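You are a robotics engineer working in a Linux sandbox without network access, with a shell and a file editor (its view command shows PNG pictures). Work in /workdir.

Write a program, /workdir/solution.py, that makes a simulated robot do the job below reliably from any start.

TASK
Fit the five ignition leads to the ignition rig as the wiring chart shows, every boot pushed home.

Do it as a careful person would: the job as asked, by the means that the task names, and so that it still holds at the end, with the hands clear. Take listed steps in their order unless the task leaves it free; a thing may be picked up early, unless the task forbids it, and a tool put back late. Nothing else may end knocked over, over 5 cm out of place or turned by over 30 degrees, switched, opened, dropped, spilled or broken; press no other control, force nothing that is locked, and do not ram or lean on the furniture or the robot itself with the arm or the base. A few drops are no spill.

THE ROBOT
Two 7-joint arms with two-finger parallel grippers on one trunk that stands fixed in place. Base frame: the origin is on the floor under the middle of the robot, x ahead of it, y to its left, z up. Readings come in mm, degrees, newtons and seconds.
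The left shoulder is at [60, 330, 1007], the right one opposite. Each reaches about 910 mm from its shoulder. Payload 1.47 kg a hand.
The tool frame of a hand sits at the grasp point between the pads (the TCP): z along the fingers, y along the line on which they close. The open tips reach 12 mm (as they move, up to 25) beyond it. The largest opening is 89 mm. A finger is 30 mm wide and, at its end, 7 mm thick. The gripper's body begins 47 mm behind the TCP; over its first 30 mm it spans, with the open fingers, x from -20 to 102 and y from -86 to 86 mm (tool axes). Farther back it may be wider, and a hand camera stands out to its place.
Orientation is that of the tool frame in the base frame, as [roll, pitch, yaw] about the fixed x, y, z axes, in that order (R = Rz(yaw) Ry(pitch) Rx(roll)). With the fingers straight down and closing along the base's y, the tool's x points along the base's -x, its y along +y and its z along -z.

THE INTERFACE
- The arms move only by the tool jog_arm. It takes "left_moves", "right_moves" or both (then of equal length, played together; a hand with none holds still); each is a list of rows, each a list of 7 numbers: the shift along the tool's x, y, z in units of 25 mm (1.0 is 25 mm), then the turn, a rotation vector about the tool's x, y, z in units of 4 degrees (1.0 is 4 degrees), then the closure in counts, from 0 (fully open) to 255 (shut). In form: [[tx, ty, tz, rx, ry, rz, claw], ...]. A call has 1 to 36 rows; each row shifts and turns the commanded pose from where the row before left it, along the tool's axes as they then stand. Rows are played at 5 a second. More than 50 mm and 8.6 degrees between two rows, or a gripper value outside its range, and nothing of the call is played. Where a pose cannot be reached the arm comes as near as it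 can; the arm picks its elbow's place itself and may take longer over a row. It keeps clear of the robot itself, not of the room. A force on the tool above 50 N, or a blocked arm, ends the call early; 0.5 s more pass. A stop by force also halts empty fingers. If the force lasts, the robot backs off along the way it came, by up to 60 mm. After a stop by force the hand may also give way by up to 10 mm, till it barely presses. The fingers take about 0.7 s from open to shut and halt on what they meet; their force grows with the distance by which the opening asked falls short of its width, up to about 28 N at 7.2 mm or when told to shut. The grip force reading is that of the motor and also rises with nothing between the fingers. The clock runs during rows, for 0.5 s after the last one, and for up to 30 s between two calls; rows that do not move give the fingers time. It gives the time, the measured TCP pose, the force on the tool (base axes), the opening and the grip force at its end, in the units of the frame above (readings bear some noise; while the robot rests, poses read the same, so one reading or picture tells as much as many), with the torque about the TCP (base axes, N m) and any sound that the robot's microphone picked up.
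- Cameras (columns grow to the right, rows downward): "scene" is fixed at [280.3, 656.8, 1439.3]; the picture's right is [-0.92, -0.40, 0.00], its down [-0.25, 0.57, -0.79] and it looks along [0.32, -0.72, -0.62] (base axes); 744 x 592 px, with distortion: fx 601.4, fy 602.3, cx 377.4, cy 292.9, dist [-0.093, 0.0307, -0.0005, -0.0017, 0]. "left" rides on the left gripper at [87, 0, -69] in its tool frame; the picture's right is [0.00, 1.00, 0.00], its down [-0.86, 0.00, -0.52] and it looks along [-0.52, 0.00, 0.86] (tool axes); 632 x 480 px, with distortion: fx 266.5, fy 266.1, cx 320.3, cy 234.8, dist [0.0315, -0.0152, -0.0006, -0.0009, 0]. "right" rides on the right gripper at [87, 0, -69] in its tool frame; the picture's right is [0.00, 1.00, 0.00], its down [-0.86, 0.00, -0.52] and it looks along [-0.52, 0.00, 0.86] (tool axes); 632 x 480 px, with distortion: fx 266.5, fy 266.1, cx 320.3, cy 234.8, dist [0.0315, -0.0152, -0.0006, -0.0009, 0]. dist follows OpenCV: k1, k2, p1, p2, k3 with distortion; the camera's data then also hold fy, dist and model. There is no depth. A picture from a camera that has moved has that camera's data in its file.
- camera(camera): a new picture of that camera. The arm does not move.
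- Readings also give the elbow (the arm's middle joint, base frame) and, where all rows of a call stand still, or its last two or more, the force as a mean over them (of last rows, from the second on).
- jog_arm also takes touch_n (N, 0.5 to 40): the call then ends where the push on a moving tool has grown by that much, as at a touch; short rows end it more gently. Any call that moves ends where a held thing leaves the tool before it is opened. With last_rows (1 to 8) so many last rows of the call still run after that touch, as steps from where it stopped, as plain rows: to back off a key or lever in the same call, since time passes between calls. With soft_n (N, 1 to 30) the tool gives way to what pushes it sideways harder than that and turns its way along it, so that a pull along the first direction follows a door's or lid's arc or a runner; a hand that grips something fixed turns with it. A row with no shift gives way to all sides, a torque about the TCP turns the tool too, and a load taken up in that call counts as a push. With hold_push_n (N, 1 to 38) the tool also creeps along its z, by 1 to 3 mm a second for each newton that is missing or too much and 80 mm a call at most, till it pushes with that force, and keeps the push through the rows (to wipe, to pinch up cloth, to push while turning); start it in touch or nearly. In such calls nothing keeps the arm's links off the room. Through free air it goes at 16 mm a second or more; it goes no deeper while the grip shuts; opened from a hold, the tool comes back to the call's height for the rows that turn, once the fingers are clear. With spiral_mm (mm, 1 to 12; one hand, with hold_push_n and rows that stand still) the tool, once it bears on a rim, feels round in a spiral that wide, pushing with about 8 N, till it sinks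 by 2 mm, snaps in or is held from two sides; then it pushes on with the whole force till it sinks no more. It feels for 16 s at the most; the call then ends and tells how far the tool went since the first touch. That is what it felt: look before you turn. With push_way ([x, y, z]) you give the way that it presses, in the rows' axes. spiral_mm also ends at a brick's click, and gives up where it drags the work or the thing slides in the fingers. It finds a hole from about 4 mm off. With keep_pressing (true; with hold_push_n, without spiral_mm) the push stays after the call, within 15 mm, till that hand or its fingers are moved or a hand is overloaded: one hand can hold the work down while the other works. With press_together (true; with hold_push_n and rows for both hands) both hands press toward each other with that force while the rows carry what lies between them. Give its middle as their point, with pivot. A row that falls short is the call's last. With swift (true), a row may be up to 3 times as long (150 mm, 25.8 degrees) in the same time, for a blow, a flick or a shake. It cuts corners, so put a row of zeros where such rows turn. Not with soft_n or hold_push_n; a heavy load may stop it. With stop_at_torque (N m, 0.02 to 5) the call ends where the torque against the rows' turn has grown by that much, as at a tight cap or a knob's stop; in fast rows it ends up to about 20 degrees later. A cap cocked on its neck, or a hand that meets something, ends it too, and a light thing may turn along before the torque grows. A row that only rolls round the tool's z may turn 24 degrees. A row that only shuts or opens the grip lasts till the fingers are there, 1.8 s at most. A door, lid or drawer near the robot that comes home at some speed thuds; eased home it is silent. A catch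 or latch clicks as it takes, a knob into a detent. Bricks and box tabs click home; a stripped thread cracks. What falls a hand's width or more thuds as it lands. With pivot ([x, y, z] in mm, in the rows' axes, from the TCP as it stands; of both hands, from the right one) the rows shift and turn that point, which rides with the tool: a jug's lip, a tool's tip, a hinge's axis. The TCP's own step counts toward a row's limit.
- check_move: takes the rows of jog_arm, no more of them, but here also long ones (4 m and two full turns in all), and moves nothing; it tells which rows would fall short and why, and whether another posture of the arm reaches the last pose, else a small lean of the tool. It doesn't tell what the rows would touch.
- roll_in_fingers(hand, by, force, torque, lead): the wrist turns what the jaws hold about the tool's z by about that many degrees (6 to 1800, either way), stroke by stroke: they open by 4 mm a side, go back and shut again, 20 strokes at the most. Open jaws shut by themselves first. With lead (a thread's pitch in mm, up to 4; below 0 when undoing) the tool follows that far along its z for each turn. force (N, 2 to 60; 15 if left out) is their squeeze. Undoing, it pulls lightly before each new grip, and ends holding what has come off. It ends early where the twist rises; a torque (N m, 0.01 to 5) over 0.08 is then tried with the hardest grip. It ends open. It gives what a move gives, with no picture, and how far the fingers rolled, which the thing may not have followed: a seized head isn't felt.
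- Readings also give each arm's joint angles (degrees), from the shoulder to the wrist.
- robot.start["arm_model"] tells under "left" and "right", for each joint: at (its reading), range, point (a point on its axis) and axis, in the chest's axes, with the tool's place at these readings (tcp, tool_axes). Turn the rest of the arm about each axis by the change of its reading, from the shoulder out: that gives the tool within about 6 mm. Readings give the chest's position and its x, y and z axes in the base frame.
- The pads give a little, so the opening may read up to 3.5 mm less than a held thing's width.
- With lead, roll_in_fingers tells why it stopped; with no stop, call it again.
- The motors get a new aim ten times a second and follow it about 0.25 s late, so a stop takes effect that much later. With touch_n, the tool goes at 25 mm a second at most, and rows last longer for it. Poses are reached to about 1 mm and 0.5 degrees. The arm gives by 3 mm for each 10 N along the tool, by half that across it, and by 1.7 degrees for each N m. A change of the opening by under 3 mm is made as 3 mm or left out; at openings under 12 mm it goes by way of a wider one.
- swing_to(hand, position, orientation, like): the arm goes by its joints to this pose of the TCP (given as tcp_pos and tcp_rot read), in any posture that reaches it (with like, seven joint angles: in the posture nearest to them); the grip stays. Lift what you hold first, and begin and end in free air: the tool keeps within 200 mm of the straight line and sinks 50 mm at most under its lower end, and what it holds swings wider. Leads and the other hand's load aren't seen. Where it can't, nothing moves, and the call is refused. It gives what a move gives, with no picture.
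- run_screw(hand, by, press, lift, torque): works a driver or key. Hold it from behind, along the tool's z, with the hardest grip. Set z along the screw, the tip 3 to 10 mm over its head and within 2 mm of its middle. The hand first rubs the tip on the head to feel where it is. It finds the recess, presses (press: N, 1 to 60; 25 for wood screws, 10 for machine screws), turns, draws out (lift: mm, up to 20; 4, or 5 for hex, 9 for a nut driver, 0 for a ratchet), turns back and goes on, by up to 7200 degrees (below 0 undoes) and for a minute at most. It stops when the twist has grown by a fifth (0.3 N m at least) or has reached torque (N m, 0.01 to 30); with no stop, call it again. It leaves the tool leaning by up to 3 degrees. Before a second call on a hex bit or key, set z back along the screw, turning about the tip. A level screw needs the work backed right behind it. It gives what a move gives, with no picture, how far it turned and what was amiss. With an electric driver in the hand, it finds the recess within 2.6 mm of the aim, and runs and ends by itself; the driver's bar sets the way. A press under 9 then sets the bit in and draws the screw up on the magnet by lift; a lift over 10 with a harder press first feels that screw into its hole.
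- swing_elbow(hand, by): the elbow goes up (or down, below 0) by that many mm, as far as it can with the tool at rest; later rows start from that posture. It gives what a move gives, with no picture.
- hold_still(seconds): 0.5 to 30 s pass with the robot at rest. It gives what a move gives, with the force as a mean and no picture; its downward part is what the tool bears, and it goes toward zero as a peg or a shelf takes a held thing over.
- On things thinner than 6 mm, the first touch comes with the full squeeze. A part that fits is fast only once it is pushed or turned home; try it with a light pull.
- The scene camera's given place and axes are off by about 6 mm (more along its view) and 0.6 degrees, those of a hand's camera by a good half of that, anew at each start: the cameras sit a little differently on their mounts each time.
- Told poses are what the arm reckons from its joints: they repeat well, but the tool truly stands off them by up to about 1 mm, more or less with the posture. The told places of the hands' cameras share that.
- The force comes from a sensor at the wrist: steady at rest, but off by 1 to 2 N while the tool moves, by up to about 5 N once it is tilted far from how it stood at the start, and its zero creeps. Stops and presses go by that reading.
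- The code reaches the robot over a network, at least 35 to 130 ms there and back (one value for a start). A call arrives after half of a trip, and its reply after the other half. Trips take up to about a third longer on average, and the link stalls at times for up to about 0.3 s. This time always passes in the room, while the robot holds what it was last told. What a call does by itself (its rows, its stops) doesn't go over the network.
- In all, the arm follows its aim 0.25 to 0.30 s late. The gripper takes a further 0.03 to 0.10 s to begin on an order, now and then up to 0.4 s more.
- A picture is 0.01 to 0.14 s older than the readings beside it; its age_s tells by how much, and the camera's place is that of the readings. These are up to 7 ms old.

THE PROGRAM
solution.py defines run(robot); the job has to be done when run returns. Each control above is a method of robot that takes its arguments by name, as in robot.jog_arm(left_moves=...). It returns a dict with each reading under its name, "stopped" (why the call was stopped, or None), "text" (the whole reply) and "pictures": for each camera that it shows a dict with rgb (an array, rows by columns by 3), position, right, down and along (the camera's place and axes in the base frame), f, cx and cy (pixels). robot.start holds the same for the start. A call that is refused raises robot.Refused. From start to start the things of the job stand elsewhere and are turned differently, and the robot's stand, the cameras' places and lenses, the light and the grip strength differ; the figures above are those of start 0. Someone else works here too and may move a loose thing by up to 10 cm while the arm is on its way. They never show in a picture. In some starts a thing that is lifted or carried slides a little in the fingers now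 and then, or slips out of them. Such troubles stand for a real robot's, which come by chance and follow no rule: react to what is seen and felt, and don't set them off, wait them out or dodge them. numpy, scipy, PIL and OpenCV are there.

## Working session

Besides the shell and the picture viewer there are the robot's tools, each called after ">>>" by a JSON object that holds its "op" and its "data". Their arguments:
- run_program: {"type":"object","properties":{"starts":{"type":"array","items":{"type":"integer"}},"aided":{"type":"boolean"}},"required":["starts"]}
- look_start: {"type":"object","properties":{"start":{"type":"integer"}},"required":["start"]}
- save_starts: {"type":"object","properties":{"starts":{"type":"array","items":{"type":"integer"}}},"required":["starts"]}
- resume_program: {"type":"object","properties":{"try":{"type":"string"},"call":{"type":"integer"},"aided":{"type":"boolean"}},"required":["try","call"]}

Start 0 reads:
t: 0.0
left_tcp_pos: [444.1, 131.0, 1035.6]
left_tcp_rot: [-179.7, 0.1, -179.7]
left_contact_force: [0.0, 0.0, 0.0]
left_wrist_torque: [0.0, 0.0, 0.0]
left_width: 88.8
left_grasp_force: 0.0
left_joint angles: [52.4, -10.0, -23.1, 115.6, -3.9, 73.5, -149.1]
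left_elbow: [74.2, 345.0, 1304.0]
right_tcp_pos: [390.9, -247.6, 1098.3]
right_tcp_rot: [179.9, 0.1, 179.9]
right_contact_force: [0.0, 0.0, 0.0]
right_wrist_torque: [0.0, 0.0, 0.0]
right_width: 88.8
right_grasp_force: 0.1
right_joint angles: [76.0, -40.3, -41.2, 119.0, -25.3, 93.1, -139.2]
right_elbow: [55.0, -493.0, 1256.1]
chest position: [0.0, -0.1, 1007.0]
chest axes: [[1.0, -0.0002, 0.0], [0.0002, 1.0, 0.0], [0.0, 0.0, 1.0]]
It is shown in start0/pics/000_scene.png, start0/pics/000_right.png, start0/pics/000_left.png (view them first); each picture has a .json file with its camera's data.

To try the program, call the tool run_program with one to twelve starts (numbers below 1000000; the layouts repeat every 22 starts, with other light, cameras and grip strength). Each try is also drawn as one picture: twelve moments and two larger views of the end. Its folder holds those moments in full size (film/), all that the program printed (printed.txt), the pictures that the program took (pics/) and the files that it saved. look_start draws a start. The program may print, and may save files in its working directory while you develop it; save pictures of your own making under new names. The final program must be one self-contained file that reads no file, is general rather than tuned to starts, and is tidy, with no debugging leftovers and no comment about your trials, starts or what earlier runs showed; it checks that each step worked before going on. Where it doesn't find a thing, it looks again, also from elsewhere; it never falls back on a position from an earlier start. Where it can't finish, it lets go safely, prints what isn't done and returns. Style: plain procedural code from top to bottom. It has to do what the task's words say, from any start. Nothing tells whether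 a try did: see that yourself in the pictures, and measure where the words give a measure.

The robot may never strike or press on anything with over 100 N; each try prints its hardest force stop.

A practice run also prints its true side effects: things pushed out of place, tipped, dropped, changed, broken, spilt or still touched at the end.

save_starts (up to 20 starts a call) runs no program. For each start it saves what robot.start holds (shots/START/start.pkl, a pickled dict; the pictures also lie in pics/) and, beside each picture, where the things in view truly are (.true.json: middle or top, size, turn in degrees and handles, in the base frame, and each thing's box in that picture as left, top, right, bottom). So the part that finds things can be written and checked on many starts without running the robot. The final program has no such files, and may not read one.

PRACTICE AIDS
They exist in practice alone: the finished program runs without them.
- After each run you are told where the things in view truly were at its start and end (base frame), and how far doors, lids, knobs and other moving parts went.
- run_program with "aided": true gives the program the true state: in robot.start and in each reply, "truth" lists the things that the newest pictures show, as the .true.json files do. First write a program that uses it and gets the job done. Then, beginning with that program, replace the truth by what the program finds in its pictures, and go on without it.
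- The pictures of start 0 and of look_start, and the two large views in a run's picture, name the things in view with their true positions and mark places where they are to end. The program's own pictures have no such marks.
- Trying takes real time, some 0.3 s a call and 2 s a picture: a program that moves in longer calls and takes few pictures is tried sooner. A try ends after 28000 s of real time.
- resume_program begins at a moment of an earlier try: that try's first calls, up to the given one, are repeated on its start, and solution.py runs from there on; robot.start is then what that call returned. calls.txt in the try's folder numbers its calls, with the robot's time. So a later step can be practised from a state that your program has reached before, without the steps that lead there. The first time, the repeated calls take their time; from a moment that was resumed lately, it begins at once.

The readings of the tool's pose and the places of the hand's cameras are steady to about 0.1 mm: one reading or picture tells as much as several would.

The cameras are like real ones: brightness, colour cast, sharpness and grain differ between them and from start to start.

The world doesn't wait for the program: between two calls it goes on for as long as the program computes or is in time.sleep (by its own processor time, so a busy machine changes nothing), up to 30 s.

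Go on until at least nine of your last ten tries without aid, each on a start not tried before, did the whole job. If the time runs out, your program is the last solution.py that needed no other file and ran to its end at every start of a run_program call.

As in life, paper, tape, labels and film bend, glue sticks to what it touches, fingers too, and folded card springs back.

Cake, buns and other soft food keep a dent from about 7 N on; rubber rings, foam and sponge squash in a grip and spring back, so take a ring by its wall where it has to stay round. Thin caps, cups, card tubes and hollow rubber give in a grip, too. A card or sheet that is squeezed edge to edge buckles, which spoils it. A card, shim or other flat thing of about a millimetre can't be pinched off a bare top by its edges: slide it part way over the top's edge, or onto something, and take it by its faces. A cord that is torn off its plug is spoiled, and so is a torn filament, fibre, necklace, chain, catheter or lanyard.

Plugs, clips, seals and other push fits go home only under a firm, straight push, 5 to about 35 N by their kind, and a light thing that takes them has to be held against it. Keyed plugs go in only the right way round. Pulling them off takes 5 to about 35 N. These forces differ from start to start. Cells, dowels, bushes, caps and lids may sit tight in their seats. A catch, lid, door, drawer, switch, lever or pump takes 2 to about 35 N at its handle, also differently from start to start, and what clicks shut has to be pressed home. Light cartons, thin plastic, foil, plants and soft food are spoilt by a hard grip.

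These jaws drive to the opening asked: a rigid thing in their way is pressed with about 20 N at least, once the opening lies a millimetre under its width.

```bash
cd /workdir; ls -laR . | head -50; cat start0/pics/*.json; nproc; free -g; python3 -V; pip list 2>/dev/null
```

```text
.:
total 16
drwxr-xr-x  4 agent agent 4096 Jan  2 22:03 .
drwxr-xr-x 22 root  root  4096 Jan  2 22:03 ..
drwxr-xr-x  2 agent agent 4096 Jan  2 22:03 pics
drwxr-xr-x  3 agent agent 4096 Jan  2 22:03 start0

./pics:
total 8
drwxr-xr-x 2 agent agent 4096 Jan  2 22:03 .
drwxr-xr-x 4 agent agent 4096 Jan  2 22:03 ..

./start0:
total 12
drwxr-xr-x 3 agent agent 4096 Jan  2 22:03 .
drwxr-xr-x 4 agent agent 4096 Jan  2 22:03 ..
drwxr-xr-x 2 agent agent 4096 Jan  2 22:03 pics

./start0/pics:
total 1496
drwxr-xr-x 2 agent agent   4096 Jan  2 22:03 .
drwxr-xr-x 3 agent agent   4096 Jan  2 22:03 ..
-rw-r--r-- 1 agent agent    275 Jan  1  1970 000_left.json
-rw-r--r-- 1 agent agent 450914 Jan  1  1970 000_left.png
-rw-r--r-- 1 agent agent    273 Jan  1  1970 000_right.json
-rw-r--r-- 1 agent agent 469229 Jan  1  1970 000_right.png
-rw-r--r-- 1 agent agent    276 Jan  1  1970 000_scene.json
-rw-r--r-- 1 agent agent 581637 Jan  1  1970 000_scene.png
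{"position": [357.6, 131.2, 1105.0], "right": [-0.0049, 1.0, -0.0041], "down": [0.8554, 0.0063, 0.5181], "along": [0.5181, -0.0009, -0.8554], "f": 266.5, "cx": 320.3, "cy": 234.8, "fy": 266.1, "dist": [0.0315, -0.0152, -0.0006, -0.0009, 0], "model": "radial", "age_s": 0.045}{"position": [303.1, -248.1, 1167.3], "right": [0.0018, 1.0, 0.002], "down": [0.8556, -0.0026, 0.5178], "along": [0.5178, 0.0009, -0.8556], "f": 266.5, "cx": 320.3, "cy": 234.8, "fy": 266.1, "dist": [0.0315, -0.0152, -0.0006, -0.0009, 0], "model": "radial", "age_s": 0.017}{"position": [280.3, 656.8, 1439.3], "right": [-0.9151, -0.4032, 0.0], "down": [-0.2491, 0.5653, -0.7864], "along": [0.3171, -0.7196, -0.6177], "f": 601.4, "cx": 377.4, "cy": 292.9, "fy": 602.3, "dist": [-0.093, 0.0307, -0.0005, -0.0017, 0], "model": "radial", "age_s": 0.035}2
               total        used        free      shared  buff/cache   available
Mem:               3           0           3           0           0           3
Swap:              0           0           0
Python 3.13.15
```

View /workdir/start0/pics/000_scene.png

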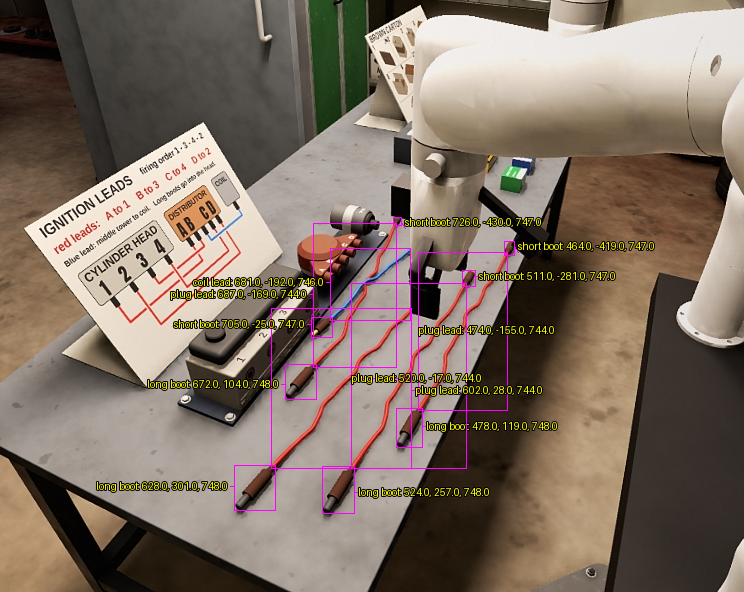

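View /workdir/start0/pics/000_left.png

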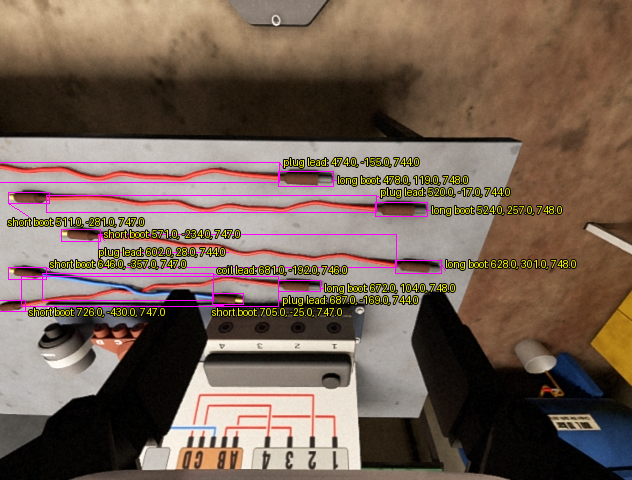

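View /workdir/start0/pics/000_right.png

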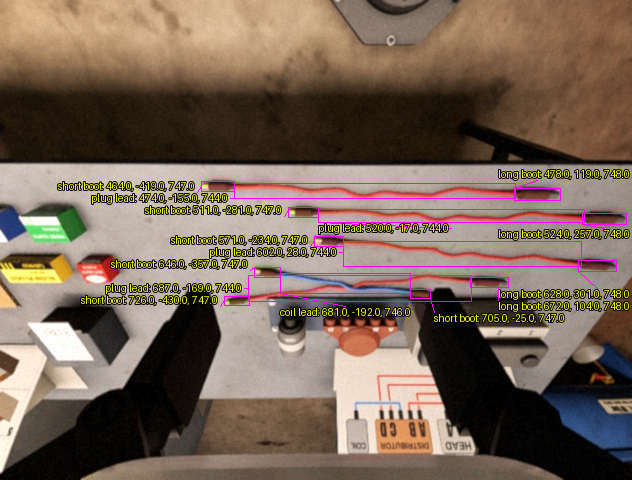

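>>> {"op": "save_starts", "data": {"starts": [0,1,2,3,4,5,6,7,8,9,10,11,12,13,14,15,16,17,18,19]}}

```text
shots/0: start.pkl, pics/000_scene.true.json, pics/000_right.true.json, pics/000_left.true.json
shots/1: start.pkl, pics/000_scene.true.json, pics/000_right.true.json, pics/000_left.true.json
shots/2: start.pkl, pics/000_scene.true.json, pics/000_right.true.json, pics/000_left.true.json
shots/3: start.pkl, pics/000_scene.true.json, pics/000_right.true.json, pics/000_left.true.json
shots/4: start.pkl, pics/000_scene.true.json, pics/000_right.true.json, pics/000_left.true.json
shots/5: start.pkl, pics/000_scene.true.json, pics/000_right.true.json, pics/000_left.true.json
shots/6: start.pkl, pics/000_scene.true.json, pics/000_right.true.json, pics/000_left.true.json
shots/7: start.pkl, pics/000_scene.true.json, pics/000_right.true.json, pics/000_left.true.json
shots/8: start.pkl, pics/000_scene.true.json, pics/000_right.true.json, pics/000_left.true.json
shots/9: start.pkl, pics/000_scene.true.json, pics/000_right.true.json, pics/000_left.true.json
shots/10: start.pkl, pics/000_scene.true.json, pics/000_right.true.json, pics/000_left.true.json
shots/11: start.pkl, pics/000_scene.true.json, pics/000_right.true.json, pics/000_left.true.json
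shots/12: start.pkl, pics/000_scene.true.json, pics/000_right.true.json, pics/000_left.true.json
shots/13: start.pkl, pics/000_scene.true.json, pics/000_right.true.json, pics/000_left.true.json
shots/14: start.pkl, pics/000_scene.true.json, pics/000_right.true.json, pics/000_left.true.json
shots/15: start.pkl, pics/000_scene.true.json, pics/000_right.true.json, pics/000_left.true.json
shots/16: start.pkl, pics/000_scene.true.json, pics/000_right.true.json, pics/000_left.true.json
shots/17: start.pkl, pics/000_scene.true.json, pics/000_right.true.json, pics/000_left.true.json
shots/18: start.pkl, pics/000_scene.true.json, pics/000_right.true.json, pics/000_left.true.json
shots/19: start.pkl, pics/000_scene.true.json, pics/000_right.true.json, pics/000_left.true.json
```

>>> {"op": "save_starts", "data": {"starts": [20,21,22,23,24,25,26,27,28,29,30,31,32,33,34,35,36,37,38,39]}}

```text
shots/20: start.pkl, pics/000_scene.true.json, pics/000_right.true.json, pics/000_left.true.json
shots/21: start.pkl, pics/000_scene.true.json, pics/000_right.true.json, pics/000_left.true.json
shots/22: start.pkl, pics/000_scene.true.json, pics/000_right.true.json, pics/000_left.true.json
shots/23: start.pkl, pics/000_scene.true.json, pics/000_right.true.json, pics/000_left.true.json
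shots/24: start.pkl, pics/000_scene.true.json, pics/000_right.true.json, pics/000_left.true.json
shots/25: start.pkl, pics/000_scene.true.json, pics/000_right.true.json, pics/000_left.true.json
shots/26: start.pkl, pics/000_scene.true.json, pics/000_right.true.json, pics/000_left.true.json
shots/27: start.pkl, pics/000_scene.true.json, pics/000_right.true.json, pics/000_left.true.json
shots/28: start.pkl, pics/000_scene.true.json, pics/000_right.true.json, pics/000_left.true.json
shots/29: start.pkl, pics/000_scene.true.json, pics/000_right.true.json, pics/000_left.true.json
shots/30: start.pkl, pics/000_scene.true.json, pics/000_right.true.json, pics/000_left.true.json
shots/31: start.pkl, pics/000_scene.true.json, pics/000_right.true.json, pics/000_left.true.json
shots/32: start.pkl, pics/000_scene.true.json, pics/000_right.true.json, pics/000_left.true.json
shots/33: start.pkl, pics/000_scene.true.json, pics/000_right.true.json, pics/000_left.true.json
shots/34: start.pkl, pics/000_scene.true.json, pics/000_right.true.json, pics/000_left.true.json
shots/35: start.pkl, pics/000_scene.true.json, pics/000_right.true.json, pics/000_left.true.json
shots/36: start.pkl, pics/000_scene.true.json, pics/000_right.true.json, pics/000_left.true.json
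shots/37: start.pkl, pics/000_scene.true.json, pics/000_right.true.json, pics/000_left.true.json
shots/38: start.pkl, pics/000_scene.true.json, pics/000_right.true.json, pics/000_left.true.json
shots/39: start.pkl, pics/000_scene.true.json, pics/000_right.true.json, pics/000_left.true.json
```

```bash
cd /workdir; ls shots/0 shots/0/pics; cat shots/0/pics/000_scene.true.json; python3 -c "
import pickle
d=pickle.load(open('shots/0/start.pkl','rb'))
for k,v in d.items():
    if k=='pictures':
        for c,p in v.items(): print(c,{a:(b if a!='rgb' else b.shape) for a,b in p.items()})
    else: print(k,v)
"; python3 -c "import cv2,scipy,numpy;print(cv2.__version__,scipy.__version__,numpy.__version__)"; which gcc g++ cc; python3 -c "import matplotlib"; python3 -c "import torch"; python3 -c "import sklearn"; python3 -c "import skimage"
```

```text
shots/0:
pics
start.pkl

shots/0/pics:
000_left.json
000_left.png
000_left.true.json
000_right.json
000_right.png
000_right.true.json
000_scene.json
000_scene.png
000_scene.true.json
{"time_s": 0.0, "things": [{"name": "plug lead", "centre": [474.0, -155.0, 744.0], "corners": [[465.0, -390.0, 747.0], [477.0, 80.0, 748.0], [477.0, 80.0, 748.0], [465.0, -390.0, 747.0]], "top_z": 748.0, "box": [418, 252, 507, 410]}, {"name": "long boot", "centre": [478.0, 119.0, 748.0], "size": [18.0, 18.0, 66.0], "yaw": -2.0, "tilt": 90, "foot_top_z": [737.0, 760.0], "box": [396, 408, 422, 447]}, {"name": "short boot", "centre": [464.0, -419.0, 747.0], "size": [16.0, 16.0, 45.0], "yaw": -1.0, "tilt": 90, "foot_top_z": [737.0, 758.0], "box": [504, 241, 514, 255]}, {"name": "plug lead", "centre": [520.0, -17.0, 744.0], "corners": [[512.0, -252.0, 747.0], [523.0, 218.0, 748.0], [523.0, 218.0, 748.0], [512.0, -252.0, 747.0]], "top_z": 748.0, "box": [351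, 283, 466, 468]}, {"name": "long boot", "centre": [524.0, 257.0, 748.0], "size": [18.0, 18.0, 66.0], "yaw": -1.0, "tilt": 90, "foot_top_z": [737.0, 760.0], "box": [322, 466, 354, 513]}, {"name": "short boot", "centre": [511.0, -281.0, 747.0], "size": [16.0, 16.0, 45.0], "yaw": -1.0, "tilt": 90, "foot_top_z": [737.0, 758.0], "box": [462, 270, 475, 286]}, {"name": "plug lead", "centre": [602.0, 28.0, 744.0], "corners": [[625.0, 262.0, 748.0], [625.0, 262.0, 748.0], [574.0, -206.0, 747.0], [574.0, -206.0, 747.0]], "top_z": 748.0, "box": [271, 308, 411, 468]}, {"name": "long boot", "centre": [628.0, 301.0, 748.0], "size": [18.0, 18.0, 66.0], "yaw": -6.0, "tilt": 90, "foot_top_z": [737.0, 760.0], "box": [234, 465, 275, 510]}, {"name": "short boot", "centre": [571.0, -234.0, 747.0], "size": [16.0, 16.0, 45.0], "yaw": -6.0, "tilt": 90, "foot_top_z": [737.0, 758.0]}, {"name": "plug lead", "centre": [687.0, -169.0, 744.0], "corners": [[722.0, -402.0, 747.0], [670.0, 65.0, 748.0], [670.0, 65.0, 748.0], [722.0, -402.0, 747.0]], "top_z": 748.0, "box": [313, 223, 396, 367]}, {"name": "long boot", "centre": [672.0, 104.0, 748.0], "size": [18.0, 18.0, 66.0], "yaw": -4.0, "tilt": 90, "foot_top_z": [737.0, 760.0], "box": [285, 364, 316, 399]}, {"name": "short boot", "centre": [726.0, -430.0, 747.0], "size": [16.0, 16.0, 45.0], "yaw": 9.0, "tilt": 90, "foot_top_z": [737.0, 758.0], "box": [393, 217, 401, 225]}, {"name": "coil lead", "centre": [681.0, -192.0, 746.0], "corners": [[701.0, -53.0, 747.0], [701.0, -53.0, 747.0], [652.0, -329.0, 747.0], [652.0, -329.0, 747.0]], "top_z": 750.0, "box": [330, 248, 410, 320]}, {"name": "short boot", "centre": [705.0, -25.0, 747.0], "size": [16.0, 16.0, 45.0], "yaw": -9.0, "tilt": 90, "foot_top_z": [737.0, 758.0], "box": [311, 317, 332, 337]}, {"name":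 "short boot", "centre": [646.0, -357.0, 747.0], "size": [16.0, 16.0, 45.0], "yaw": 168.0, "tilt": 90, "foot_top_z": [737.0, 758.0]}]}stopped None
text t: 0.0
left_tcp_pos: [444.1, 131.0, 1035.6]
left_tcp_rot: [-179.7, 0.1, -179.7]
left_contact_force: [0.0, 0.0, 0.0]
left_wrist_torque: [0.0, 0.0, 0.0]
left_width: 88.8
left_grasp_force: 0.0
left_joint angles: [52.4, -10.0, -23.1, 115.6, -3.9, 73.5, -149.1]
left_elbow: [74.2, 345.0, 1304.0]
right_tcp_pos: [390.9, -247.6, 1098.3]
right_tcp_rot: [179.9, 0.1, 179.9]
right_contact_force: [0.0, 0.0, 0.0]
right_wrist_torque: [0.0, 0.0, 0.0]
right_width: 88.8
right_grasp_force: 0.1
right_joint angles: [76.0, -40.3, -41.2, 119.0, -25.3, 93.1, -139.2]
right_elbow: [55.0, -493.0, 1256.1]
chest position: [0.0, -0.1, 1007.0]
chest axes: [[1.0, -0.0002, 0.0], [0.0002, 1.0, 0.0], [0.0, 0.0, 1.0]]
t 0.0
left_tcp_pos [444.1, 131.0, 1035.6]
left_tcp_rot [-179.7, 0.1, -179.7]
left_contact_force [0.0, 0.0, 0.0]
left_wrist_torque [0.0, 0.0, 0.0]
left_width 88.8
left_grasp_force 0.0
left_joint angles [52.4, -10.0, -23.1, 115.6, -3.9, 73.5, -149.1]
left_elbow [74.2, 345.0, 1304.0]
right_tcp_pos [390.9, -247.6, 1098.3]
right_tcp_rot [179.9, 0.1, 179.9]
right_contact_force [0.0, 0.0, 0.0]
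right_wrist_torque [0.0, 0.0, 0.0]
right_width 88.8
right_grasp_force 0.1
right_joint angles [76.0, -40.3, -41.2, 119.0, -25.3, 93.1, -139.2]
right_elbow [55.0, -493.0, 1256.1]
chest position [0.0, -0.1, 1007.0]
chest axes [[1.0, -0.0002, 0.0], [0.0002, 1.0, 0.0], [0.0, 0.0, 1.0]]
scene {'position': array([ 280.3,  656.8, 1439.3]), 'right': array([-0.9151, -0.4032,  0.    ]), 'down': array([-0.2491,  0.5653, -0.7864]), 'along': array([ 0.3171, -0.7196, -0.6177]), 'f': 601.4, 'cx': 377.4, 'cy': 292.9, 'fy': 602.3, 'dist': array([-0.093 ,  0.0307, -0.0005, -0.0017,  0.    ]), 'model': 'radial', 'age_s': 0.035, 'rgb': (592, 744, 3)}
right {'position': array([ 303.1, -248.1, 1167.3]), 'right': array([0.0018, 1.    , 0.002 ]), 'down': array([ 0.8556, -0.0026,  0.5178]), 'along': array([ 0.5178,  0.0009, -0.8556]), 'f': 266.5, 'cx': 320.3, 'cy': 234.8, 'fy': 266.1, 'dist': array([ 0.0315, -0.0152, -0.0006, -0.0009,  0.    ]), 'model': 'radial', 'age_s': 0.017, 'rgb': (480, 632, 3)}
left {'position': array([ 357.6,  131.2, 1105. ]), 'right': array([-0.0049,  1.    , -0.0041]), 'down': array([0.8554, 0.0063, 0.5181]), 'along': array([ 0.5181, -0.0009, -0.8554]), 'f': 266.5, 'cx': 320.3, 'cy': 234.8, 'fy': 266.1, 'dist': array([ 0.0315, -0.0152, -0.0006, -0.0009,  0.    ]), 'model': 'radial', 'age_s': 0.045, 'rgb': (480, 632, 3)}
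arm_model {'left': {'at': [52.37, -9.99, -23.12, 115.55, -3.87, 73.45, -149.06], 'range': [[-175.0, 175.0], [-116.0, 118.0], [-175.0, 175.0], [-3.0, 181.0], [-175.0, 175.0], [-95.0, 178.0], [-175.0, 175.0]], 'point': [[60.0, 330.0, 0.0], [60.0, 330.0, 0.0], [29.0, 370.3, 288.6], [74.3, 345.2, 296.9], [378.4, 171.0, 274.9], [378.4, 171.0, 274.9], [444.0, 131.7, 178.3]], 'axis': [[0.0, 0.0, -1.0], [0.792, 0.6105, 0.0], [0.1059, -0.1374, -0.9848], [0.4923, 0.8678, -0.0681], [-0.8251, 0.4902, 0.2808], [0.5099, 0.8602, -0.0033], [-0.0019, 0.005, 1.0]], 'slides': [False, False, False, False, False, False, False], 'tcp': [444.2, 131.0, 28.5], 'tool_axes': [[-1.0, -0.0049, -0.0018], [-0.0049, 1.0, -0.005], [0.0019, -0.005, -1.0]]}, 'right': {'at': [75.98, -40.28, -41.24, 118.99, -25.27, 93.07, -139.2], 'range': [[-175.0, 175.0], [-116.0, 118.0], [-175.0, 175.0], [-3.0, 181.0], [-175.0, 175.0], [-95.0, 178.0], [-175.0, 175.0]], 'point': [[60.0, -330.0, 0.0], [60.0, -330.0, 0.0], [14.1, -513.8, 223.5], [55.0, -493.0, 249.0], [332.9, -297.5, 338.0], [332.9, -297.5, 338.0], [390.6, -247.9, 241.2]], 'axis': [[0.0, 0.0, 1.0], [-0.9702, 0.2422, 0.0], [-0.1566, -0.6273, 0.7629], [-0.6077, 0.6701, 0.4262], [0.7569, 0.6512, 0.0555], [-0.6522, 0.7581, 0.0], [0.0015, 0.0012, -1.0]], 'slides': [False, False, False, False, False, False, False], 'tcp': [390.8, -247.7, 91.4], 'tool_axes': [[-1.0, 0.0017, -0.0015], [0.0017, 1.0, 0.0012], [0.0015, 0.0012, -1.0]]}}
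4.12.0 1.16.1 2.3.5which: no gcc in (/usr/local/sbin:/usr/local/bin:/usr/sbin:/usr/bin:/sbin:/bin)
which: no g++ in (/usr/local/sbin:/usr/local/bin:/usr/sbin:/usr/bin:/sbin:/bin)
which: no cc in (/usr/local/sbin:/usr/local/bin:/usr/sbin:/usr/bin:/sbin:/bin)
Traceback (most recent call last):
  File "<string>", line 1, in <module>
    import matplotlib
ModuleNotFoundError: No module named 'matplotlib'
Traceback (most recent call last):
  File "<string>", line 1, in <module>
    import torch
ModuleNotFoundError: No module named 'torch'
Traceback (most recent call last):
  File "<string>", line 1, in <module>
    import sklearn
ModuleNotFoundError: No module named 'sklearn'
Traceback (most recent call last):
  File "<string>", line 1, in <module>
    import skimage
ModuleNotFoundError: No module named 'skimage'
```

```bash
cd /workdir; mkdir -p dev v; cat > dev/sheet.py <<'E'
import pickle,cv2,numpy as np,sys
def load(s): return pickle.load(open(f'/workdir/shots/{s}/start.pkl','rb'))
for k in range(4):
    ims=[]
    for s in range(k*6,k*6+6):
        im=load(s)['pictures']['scene']['rgb'][:,:,::-1].copy()
        im=im[60:560,0:600].copy()
        cv2.putText(im,str(s),(5,25),0,0.8,(0,255,0),2)
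        ims.append(im)
    cv2.imwrite(f'v/sheet{k}.png',np.vstack([np.hstack(ims[:3]),np.hstack(ims[3:])]))
E
python3 dev/sheet.py
```

```text
(no output)
```

View /workdir/v/sheet0.png

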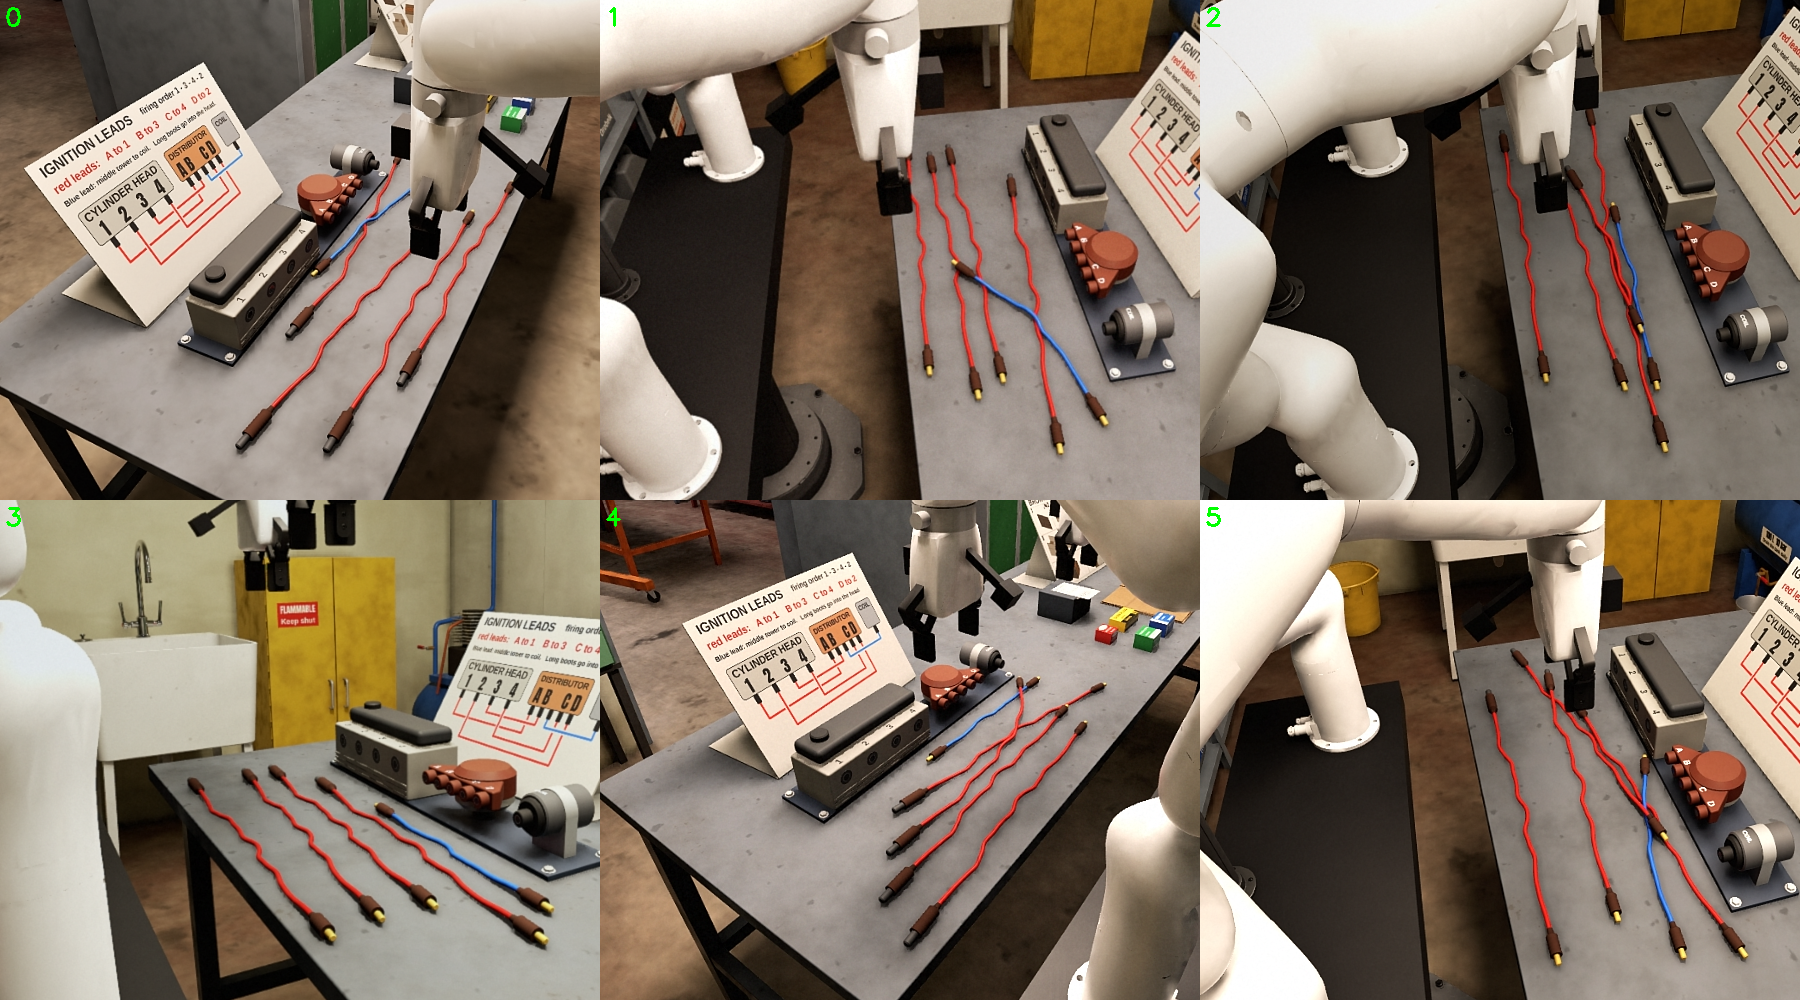

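View /workdir/v/sheet1.png

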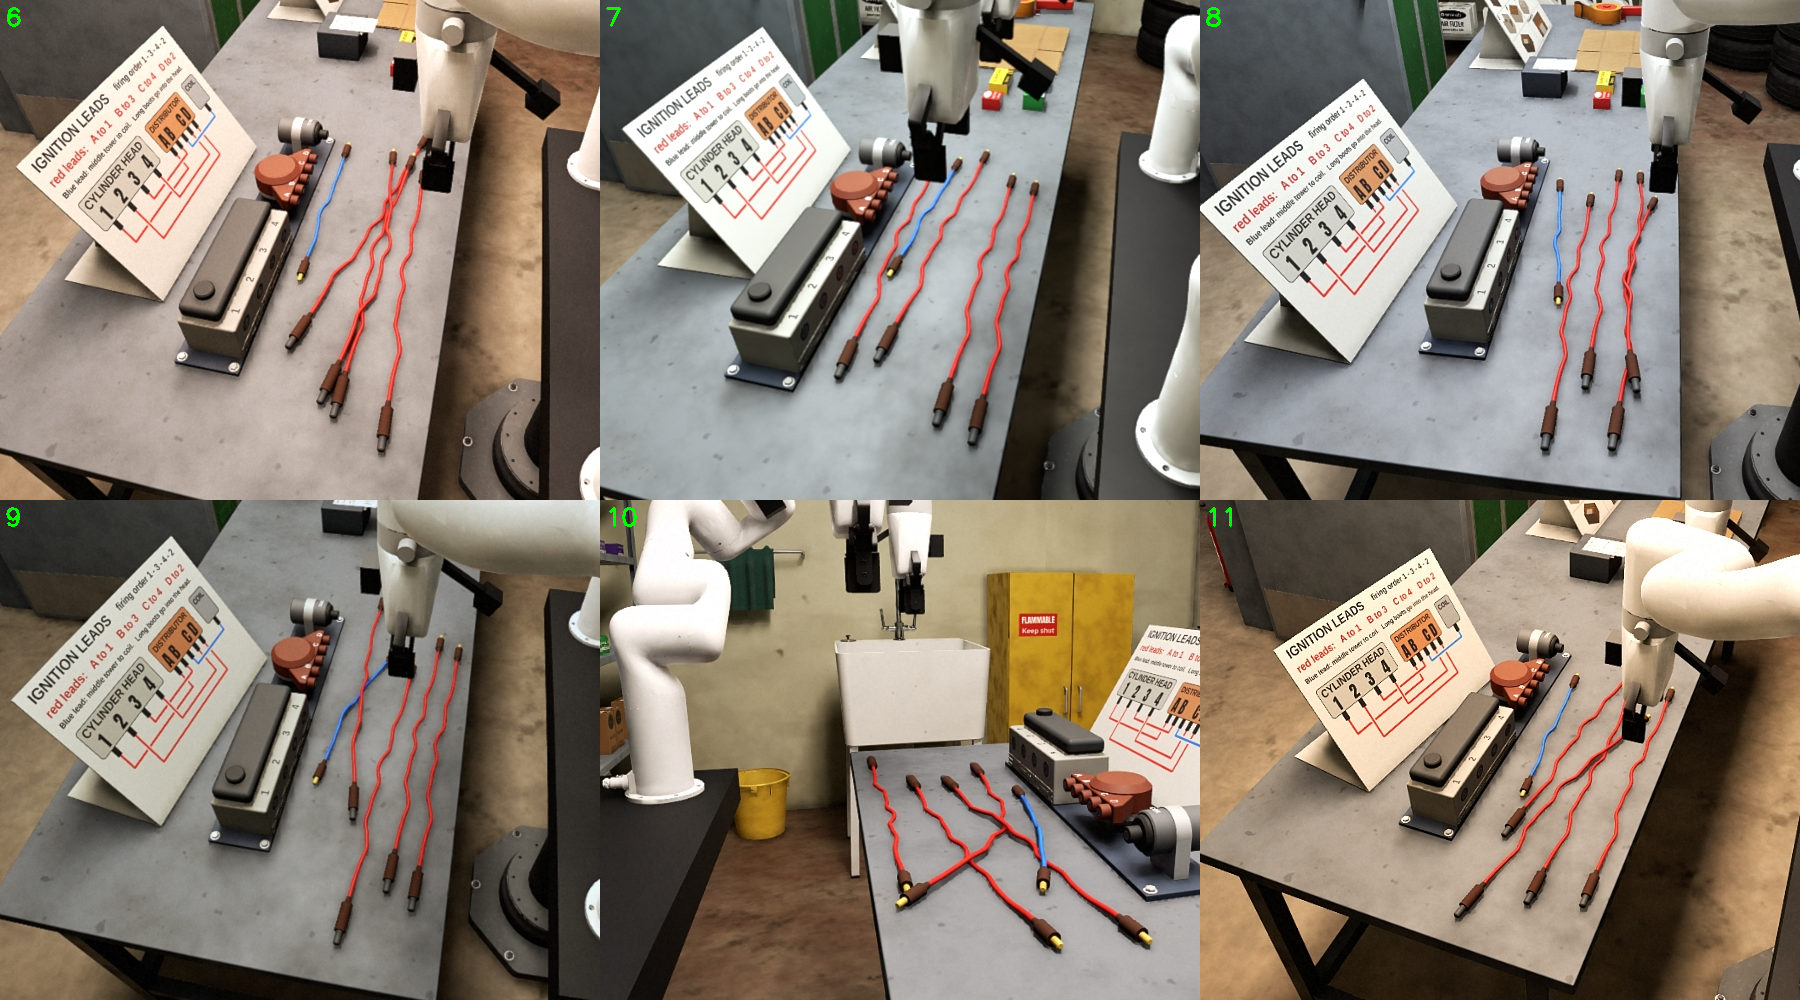

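View /workdir/v/sheet2.png

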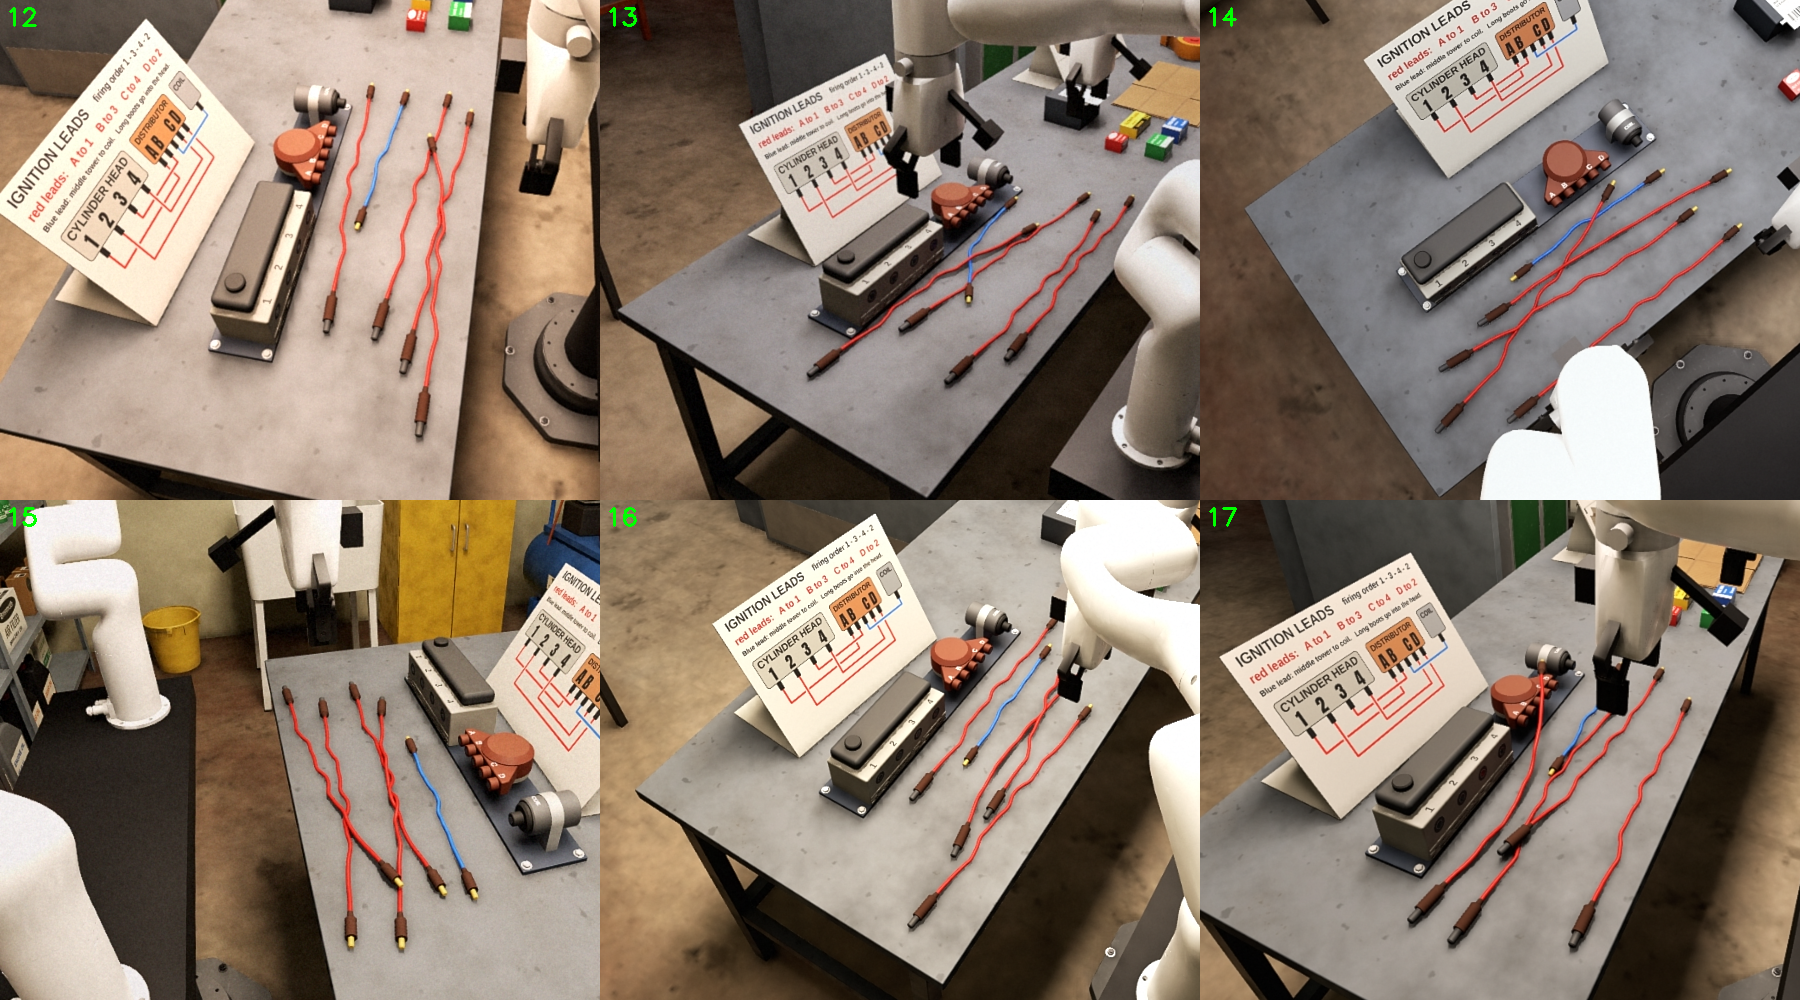

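View /workdir/v/sheet3.png

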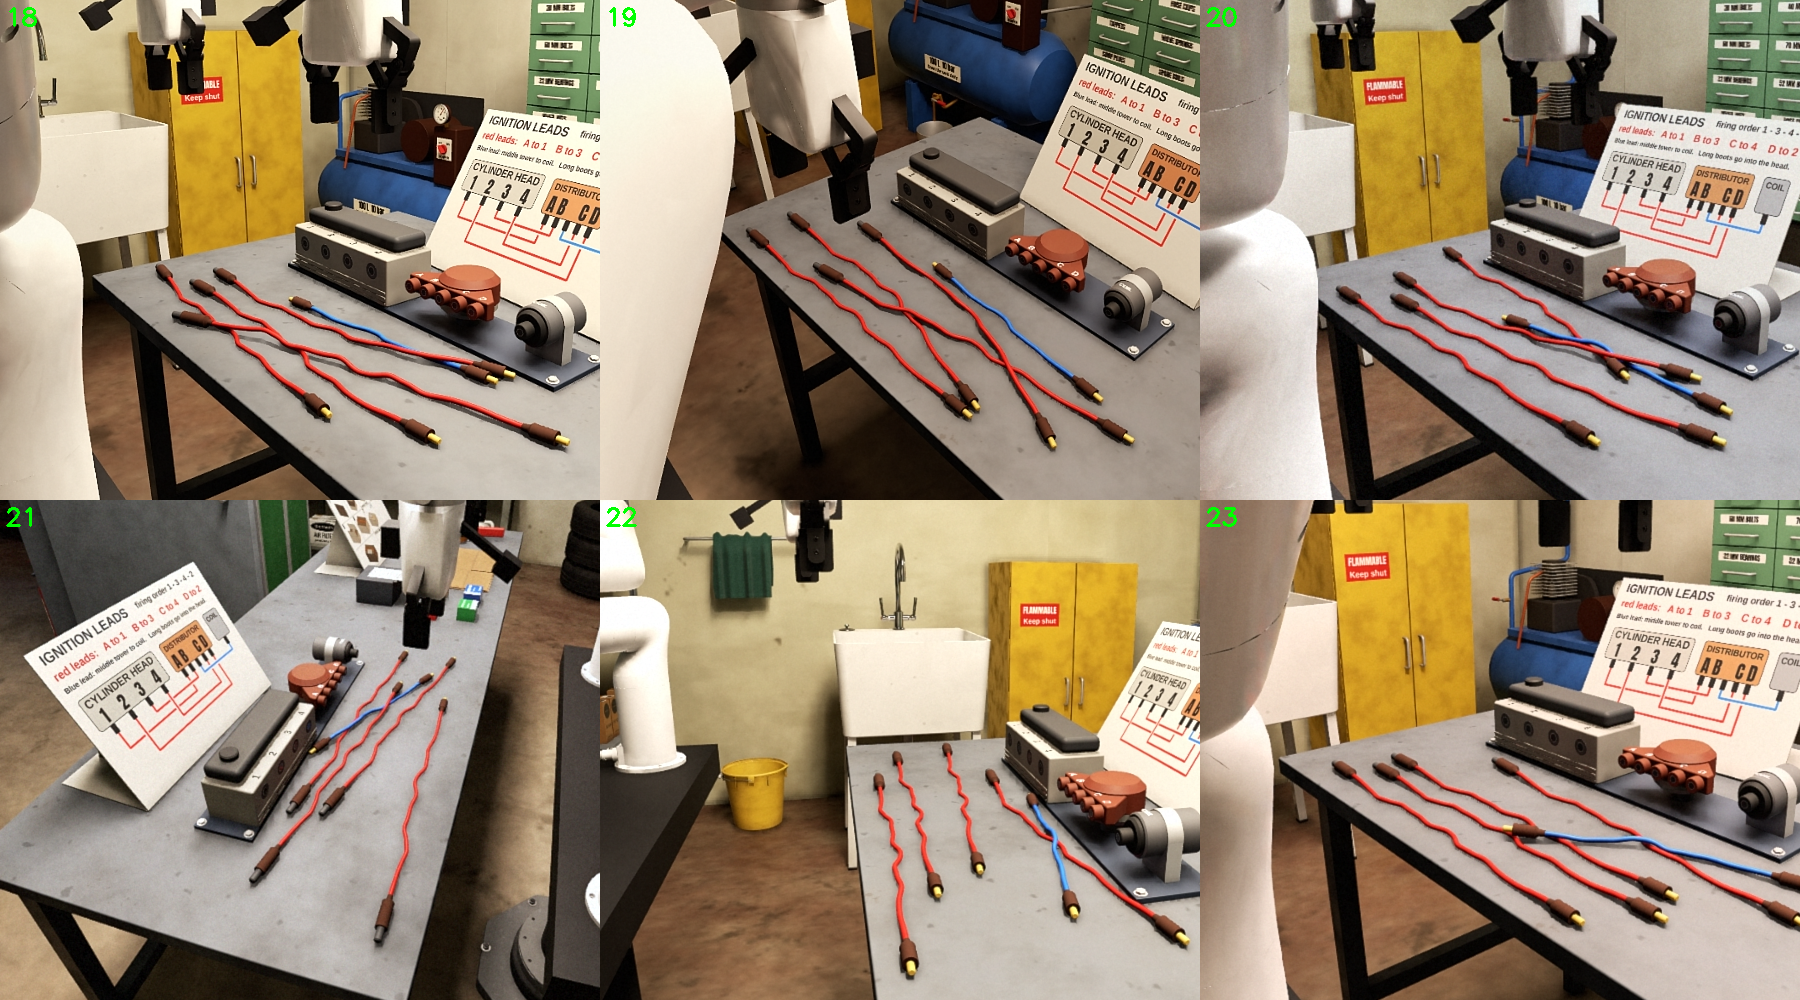

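```bash
cd /workdir; cat > dev/t1.py <<'E'
import pickle,json,numpy as np
for s in range(24):
    d=pickle.load(open(f'shots/{s}/start.pkl','rb'))
    th={}
    for c in ['scene','left','right']:
        for t in json.load(open(f'shots/{s}/pics/000_{c}.true.json'))['things']:
            th[(t['name'],tuple(t['centre']))]=t
    L=[k[1] for k in th if k[0]=='long boot']; S=[k[1] for k in th if k[0]=='short boot']
    oth=set(k[0] for k in th)-{'long boot','short boot','plug lead','coil lead'}
    print(s,'L',' '.join('%d,%d,%d'%p for p in sorted(L)),'| S',' '.join('%d,%d,%d'%p for p in sorted(S)),oth or '', 'chest',d['chest position'][2], d['left_tcp_pos'],d['right_tcp_pos'])
E
python3 dev/t1.py
```

```text
0 L 478,119,748 524,257,748 628,301,748 672,104,748 | S 464,-419,747 511,-281,747 571,-234,747 646,-357,747 705,-25,747 726,-430,747  chest 1007.0 [444.1, 131.0, 1035.6] [390.9, -247.6, 1098.3]
1 L 429,304,748 473,254,748 516,274,748 623,152,748 | S 413,-233,747 476,-284,747 490,-59,753 516,-264,747 570,-383,747 636,-355,747  chest 1007.0 [419.3, 194.9, 1060.7] [395.0, -240.8, 1108.2]
2 L 321,312,748 403,274,748 441,172,749 517,357,748 | S 315,-225,747 424,-263,747 455,-363,747 472,-272,747 472,-177,752 497,64,747  chest 1007.0 [443.0, 132.6, 1030.1] [340.9, -192.6, 1113.3]
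3 L 319,298,748 413,305,748 460,301,748 502,192,748 | S 307,-239,747 366,-231,747 425,-235,747 474,-345,747 520,-301,747 525,36,747  chest 1006.9 [421.5, 192.9, 1067.5] [378.1, -102.2, 1118.0]
4 L 319,381,748 391,348,748 438,279,748 489,206,748 | S 351,-156,747 388,-321,747 410,-189,747 518,-257,748 533,80,747 541,-235,749  chest 1007.0 [433.8, 161.5, 1040.4] [417.4, -199.7, 1047.8]
5 L 331,335,748 411,471,748 454,374,749 486,277,748 | S 328,-202,747 420,-162,747 483,-236,747 523,-55,754 554,-256,747 554,92,748  chest 1006.9 [400.7, 298.1, 1122.3] [388.0, -58.0, 1058.3]
6 L 392,307,748 465,273,748 485,257,748 554,181,750 | S 416,-230,747 430,-343,750 445,-263,754 487,-276,747 583,58,747 587,-279,747  chest 1007.1 [364.7, 142.1, 1106.5] [401.8, -229.4, 1048.4]
7 L 321,361,748 370,345,748 476,266,748 521,305,748 | S 325,-176,747 374,-192,747 445,-271,747 494,-229,747 518,108,747 541,-232,747  chest 1006.9 [379.8, 264.8, 1082.4] [386.4, -62.5, 1074.4]
8 L 449,276,754 468,365,748 515,273,748 556,375,748 | S 433,-166,748 463,-260,747 510,-264,747 560,-162,747 582,124,747 631,-210,747  chest 1006.8 [432.3, 165.5, 1036.4] [408.6, -218.8, 1091.8]
9 L 382,345,748 424,323,748 481,413,748 505,208,748 | S 361,-192,747 402,-214,747 450,-123,747 494,-164,748 546,-327,749 577,160,747  chest 1007.0 [435.3, 157.3, 1072.6] [415.2, -204.9, 1094.7]
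10 L 417,423,748 477,275,748 538,256,748 603,329,748 | S 418,-115,747 420,-149,748 540,-260,747 574,-144,748 626,-274,747 640,185,747  chest 1006.8 [488.1, 318.7, 1046.4] [385.0, -69.3, 1083.2]
11 L 465,288,748 548,314,748 634,375,748 636,200,748 | S 474,-249,747 503,-144,748 557,-224,747 574,-334,747 650,114,747 679,-222,747  chest 1007.1 [428.5, 175.3, 1037.8] [430.2, -170.6, 1059.8]
12 L 435,459,748 470,370,748 522,324,748 603,325,748 | S 425,-166,747 476,-212,747 493,-73,754 565,-203,747 593,133,747 641,-211,747  chest 1006.9 [356.0, 295.2, 1132.9] [382.4, -84.7, 1122.9]
13 L 326,288,748 375,383,748 509,327,748 568,493,748 | S 349,-249,747 386,-153,747 439,-206,747 466,216,749 478,-35,748 562,-98,747  chest 1007.0 [417.1, 386.3, 1105.4] [388.7, -51.7, 1050.3]
14 L 412,384,748 484,499,748 562,429,749 587,321,748 | S 424,-154,747 508,-105,747 527,-214,748 610,-106,747 620,231,747 644,-12,748  chest 1007.0 [386.6, 255.4, 1111.3] [383.7, -79.5, 1132.7]
15 L 362,308,748 426,241,748 500,289,749 541,214,749 | S 367,-293,747 427,-311,747 441,-222,753 498,-246,748 540,-262,747 558,74,747  chest 1007.0 [400.5, 232.6, 1123.5] [374.6, -114.2, 1093.5]
16 L 475,417,748 483,174,748 494,270,748 618,211,748 | S 440,-120,747 495,-264,748 574,-355,747 579,103,747 592,-234,747 624,-327,747  chest 1007.1 [364.2, 144.3, 1134.8] [368.0, -133.6, 1113.4]
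17 L 428,298,748 571,359,748 578,210,755 635,356,748 | S 441,-240,747 526,-324,747 565,-176,747 597,31,748 612,-306,747 714,-153,814  chest 1007.0 [412.3, 210.4, 1092.2] [369.6, -129.7, 1095.6]
18 L 380,144,748 428,364,748 448,254,748 502,282,748 | S 386,-172,747 440,-283,747 533,-370,748 535,98,747 576,-236,748 599,-241,748  chest 1006.8 [373.2, 117.6, 1082.3] [414.8, -205.4, 1065.9]
19 L 467,332,748 507,157,748 549,329,748 629,212,748 | S 480,-205,747 501,-203,747 533,-311,748 598,-372,747 626,-304,747 651,32,747  chest 1007.1 [352.9, 170.1, 1109.7] [337.3, -199.8, 1140.3]
20 L 366,272,748 419,183,748 466,274,748 597,339,748 | S 389,-266,747 479,-352,747 504,13,747 513,-190,748 534,-320,747 562,-250,748  chest 1007.0 [356.4, 161.8, 1108.6] [427.8, -177.0, 1068.3]
21 L 388,447,748 532,255,748 581,408,748 587,266,748 | S 409,-90,747 425,-272,747 465,-182,747 517,-126,748 540,-269,747 606,123,748  chest 1006.8 [398.7, 234.4, 1081.8] [385.8, -67.5, 1129.6]
22 L 478,119,748 524,257,748 628,301,748 672,104,748 | S 464,-419,747 511,-281,747 571,-234,747 646,-357,747 705,-25,747 726,-430,747  chest 1006.9 [378.6, 100.1, 1091.0] [398.7, -234.8, 1104.8]
23 L 429,304,748 473,254,748 516,274,748 623,152,748 | S 413,-233,747 476,-284,747 490,-59,753 516,-264,747 570,-383,747 636,-355,747  chest 1006.8 [373.8, 117.3, 1136.5] [426.0, -250.4, 1108.2]
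```

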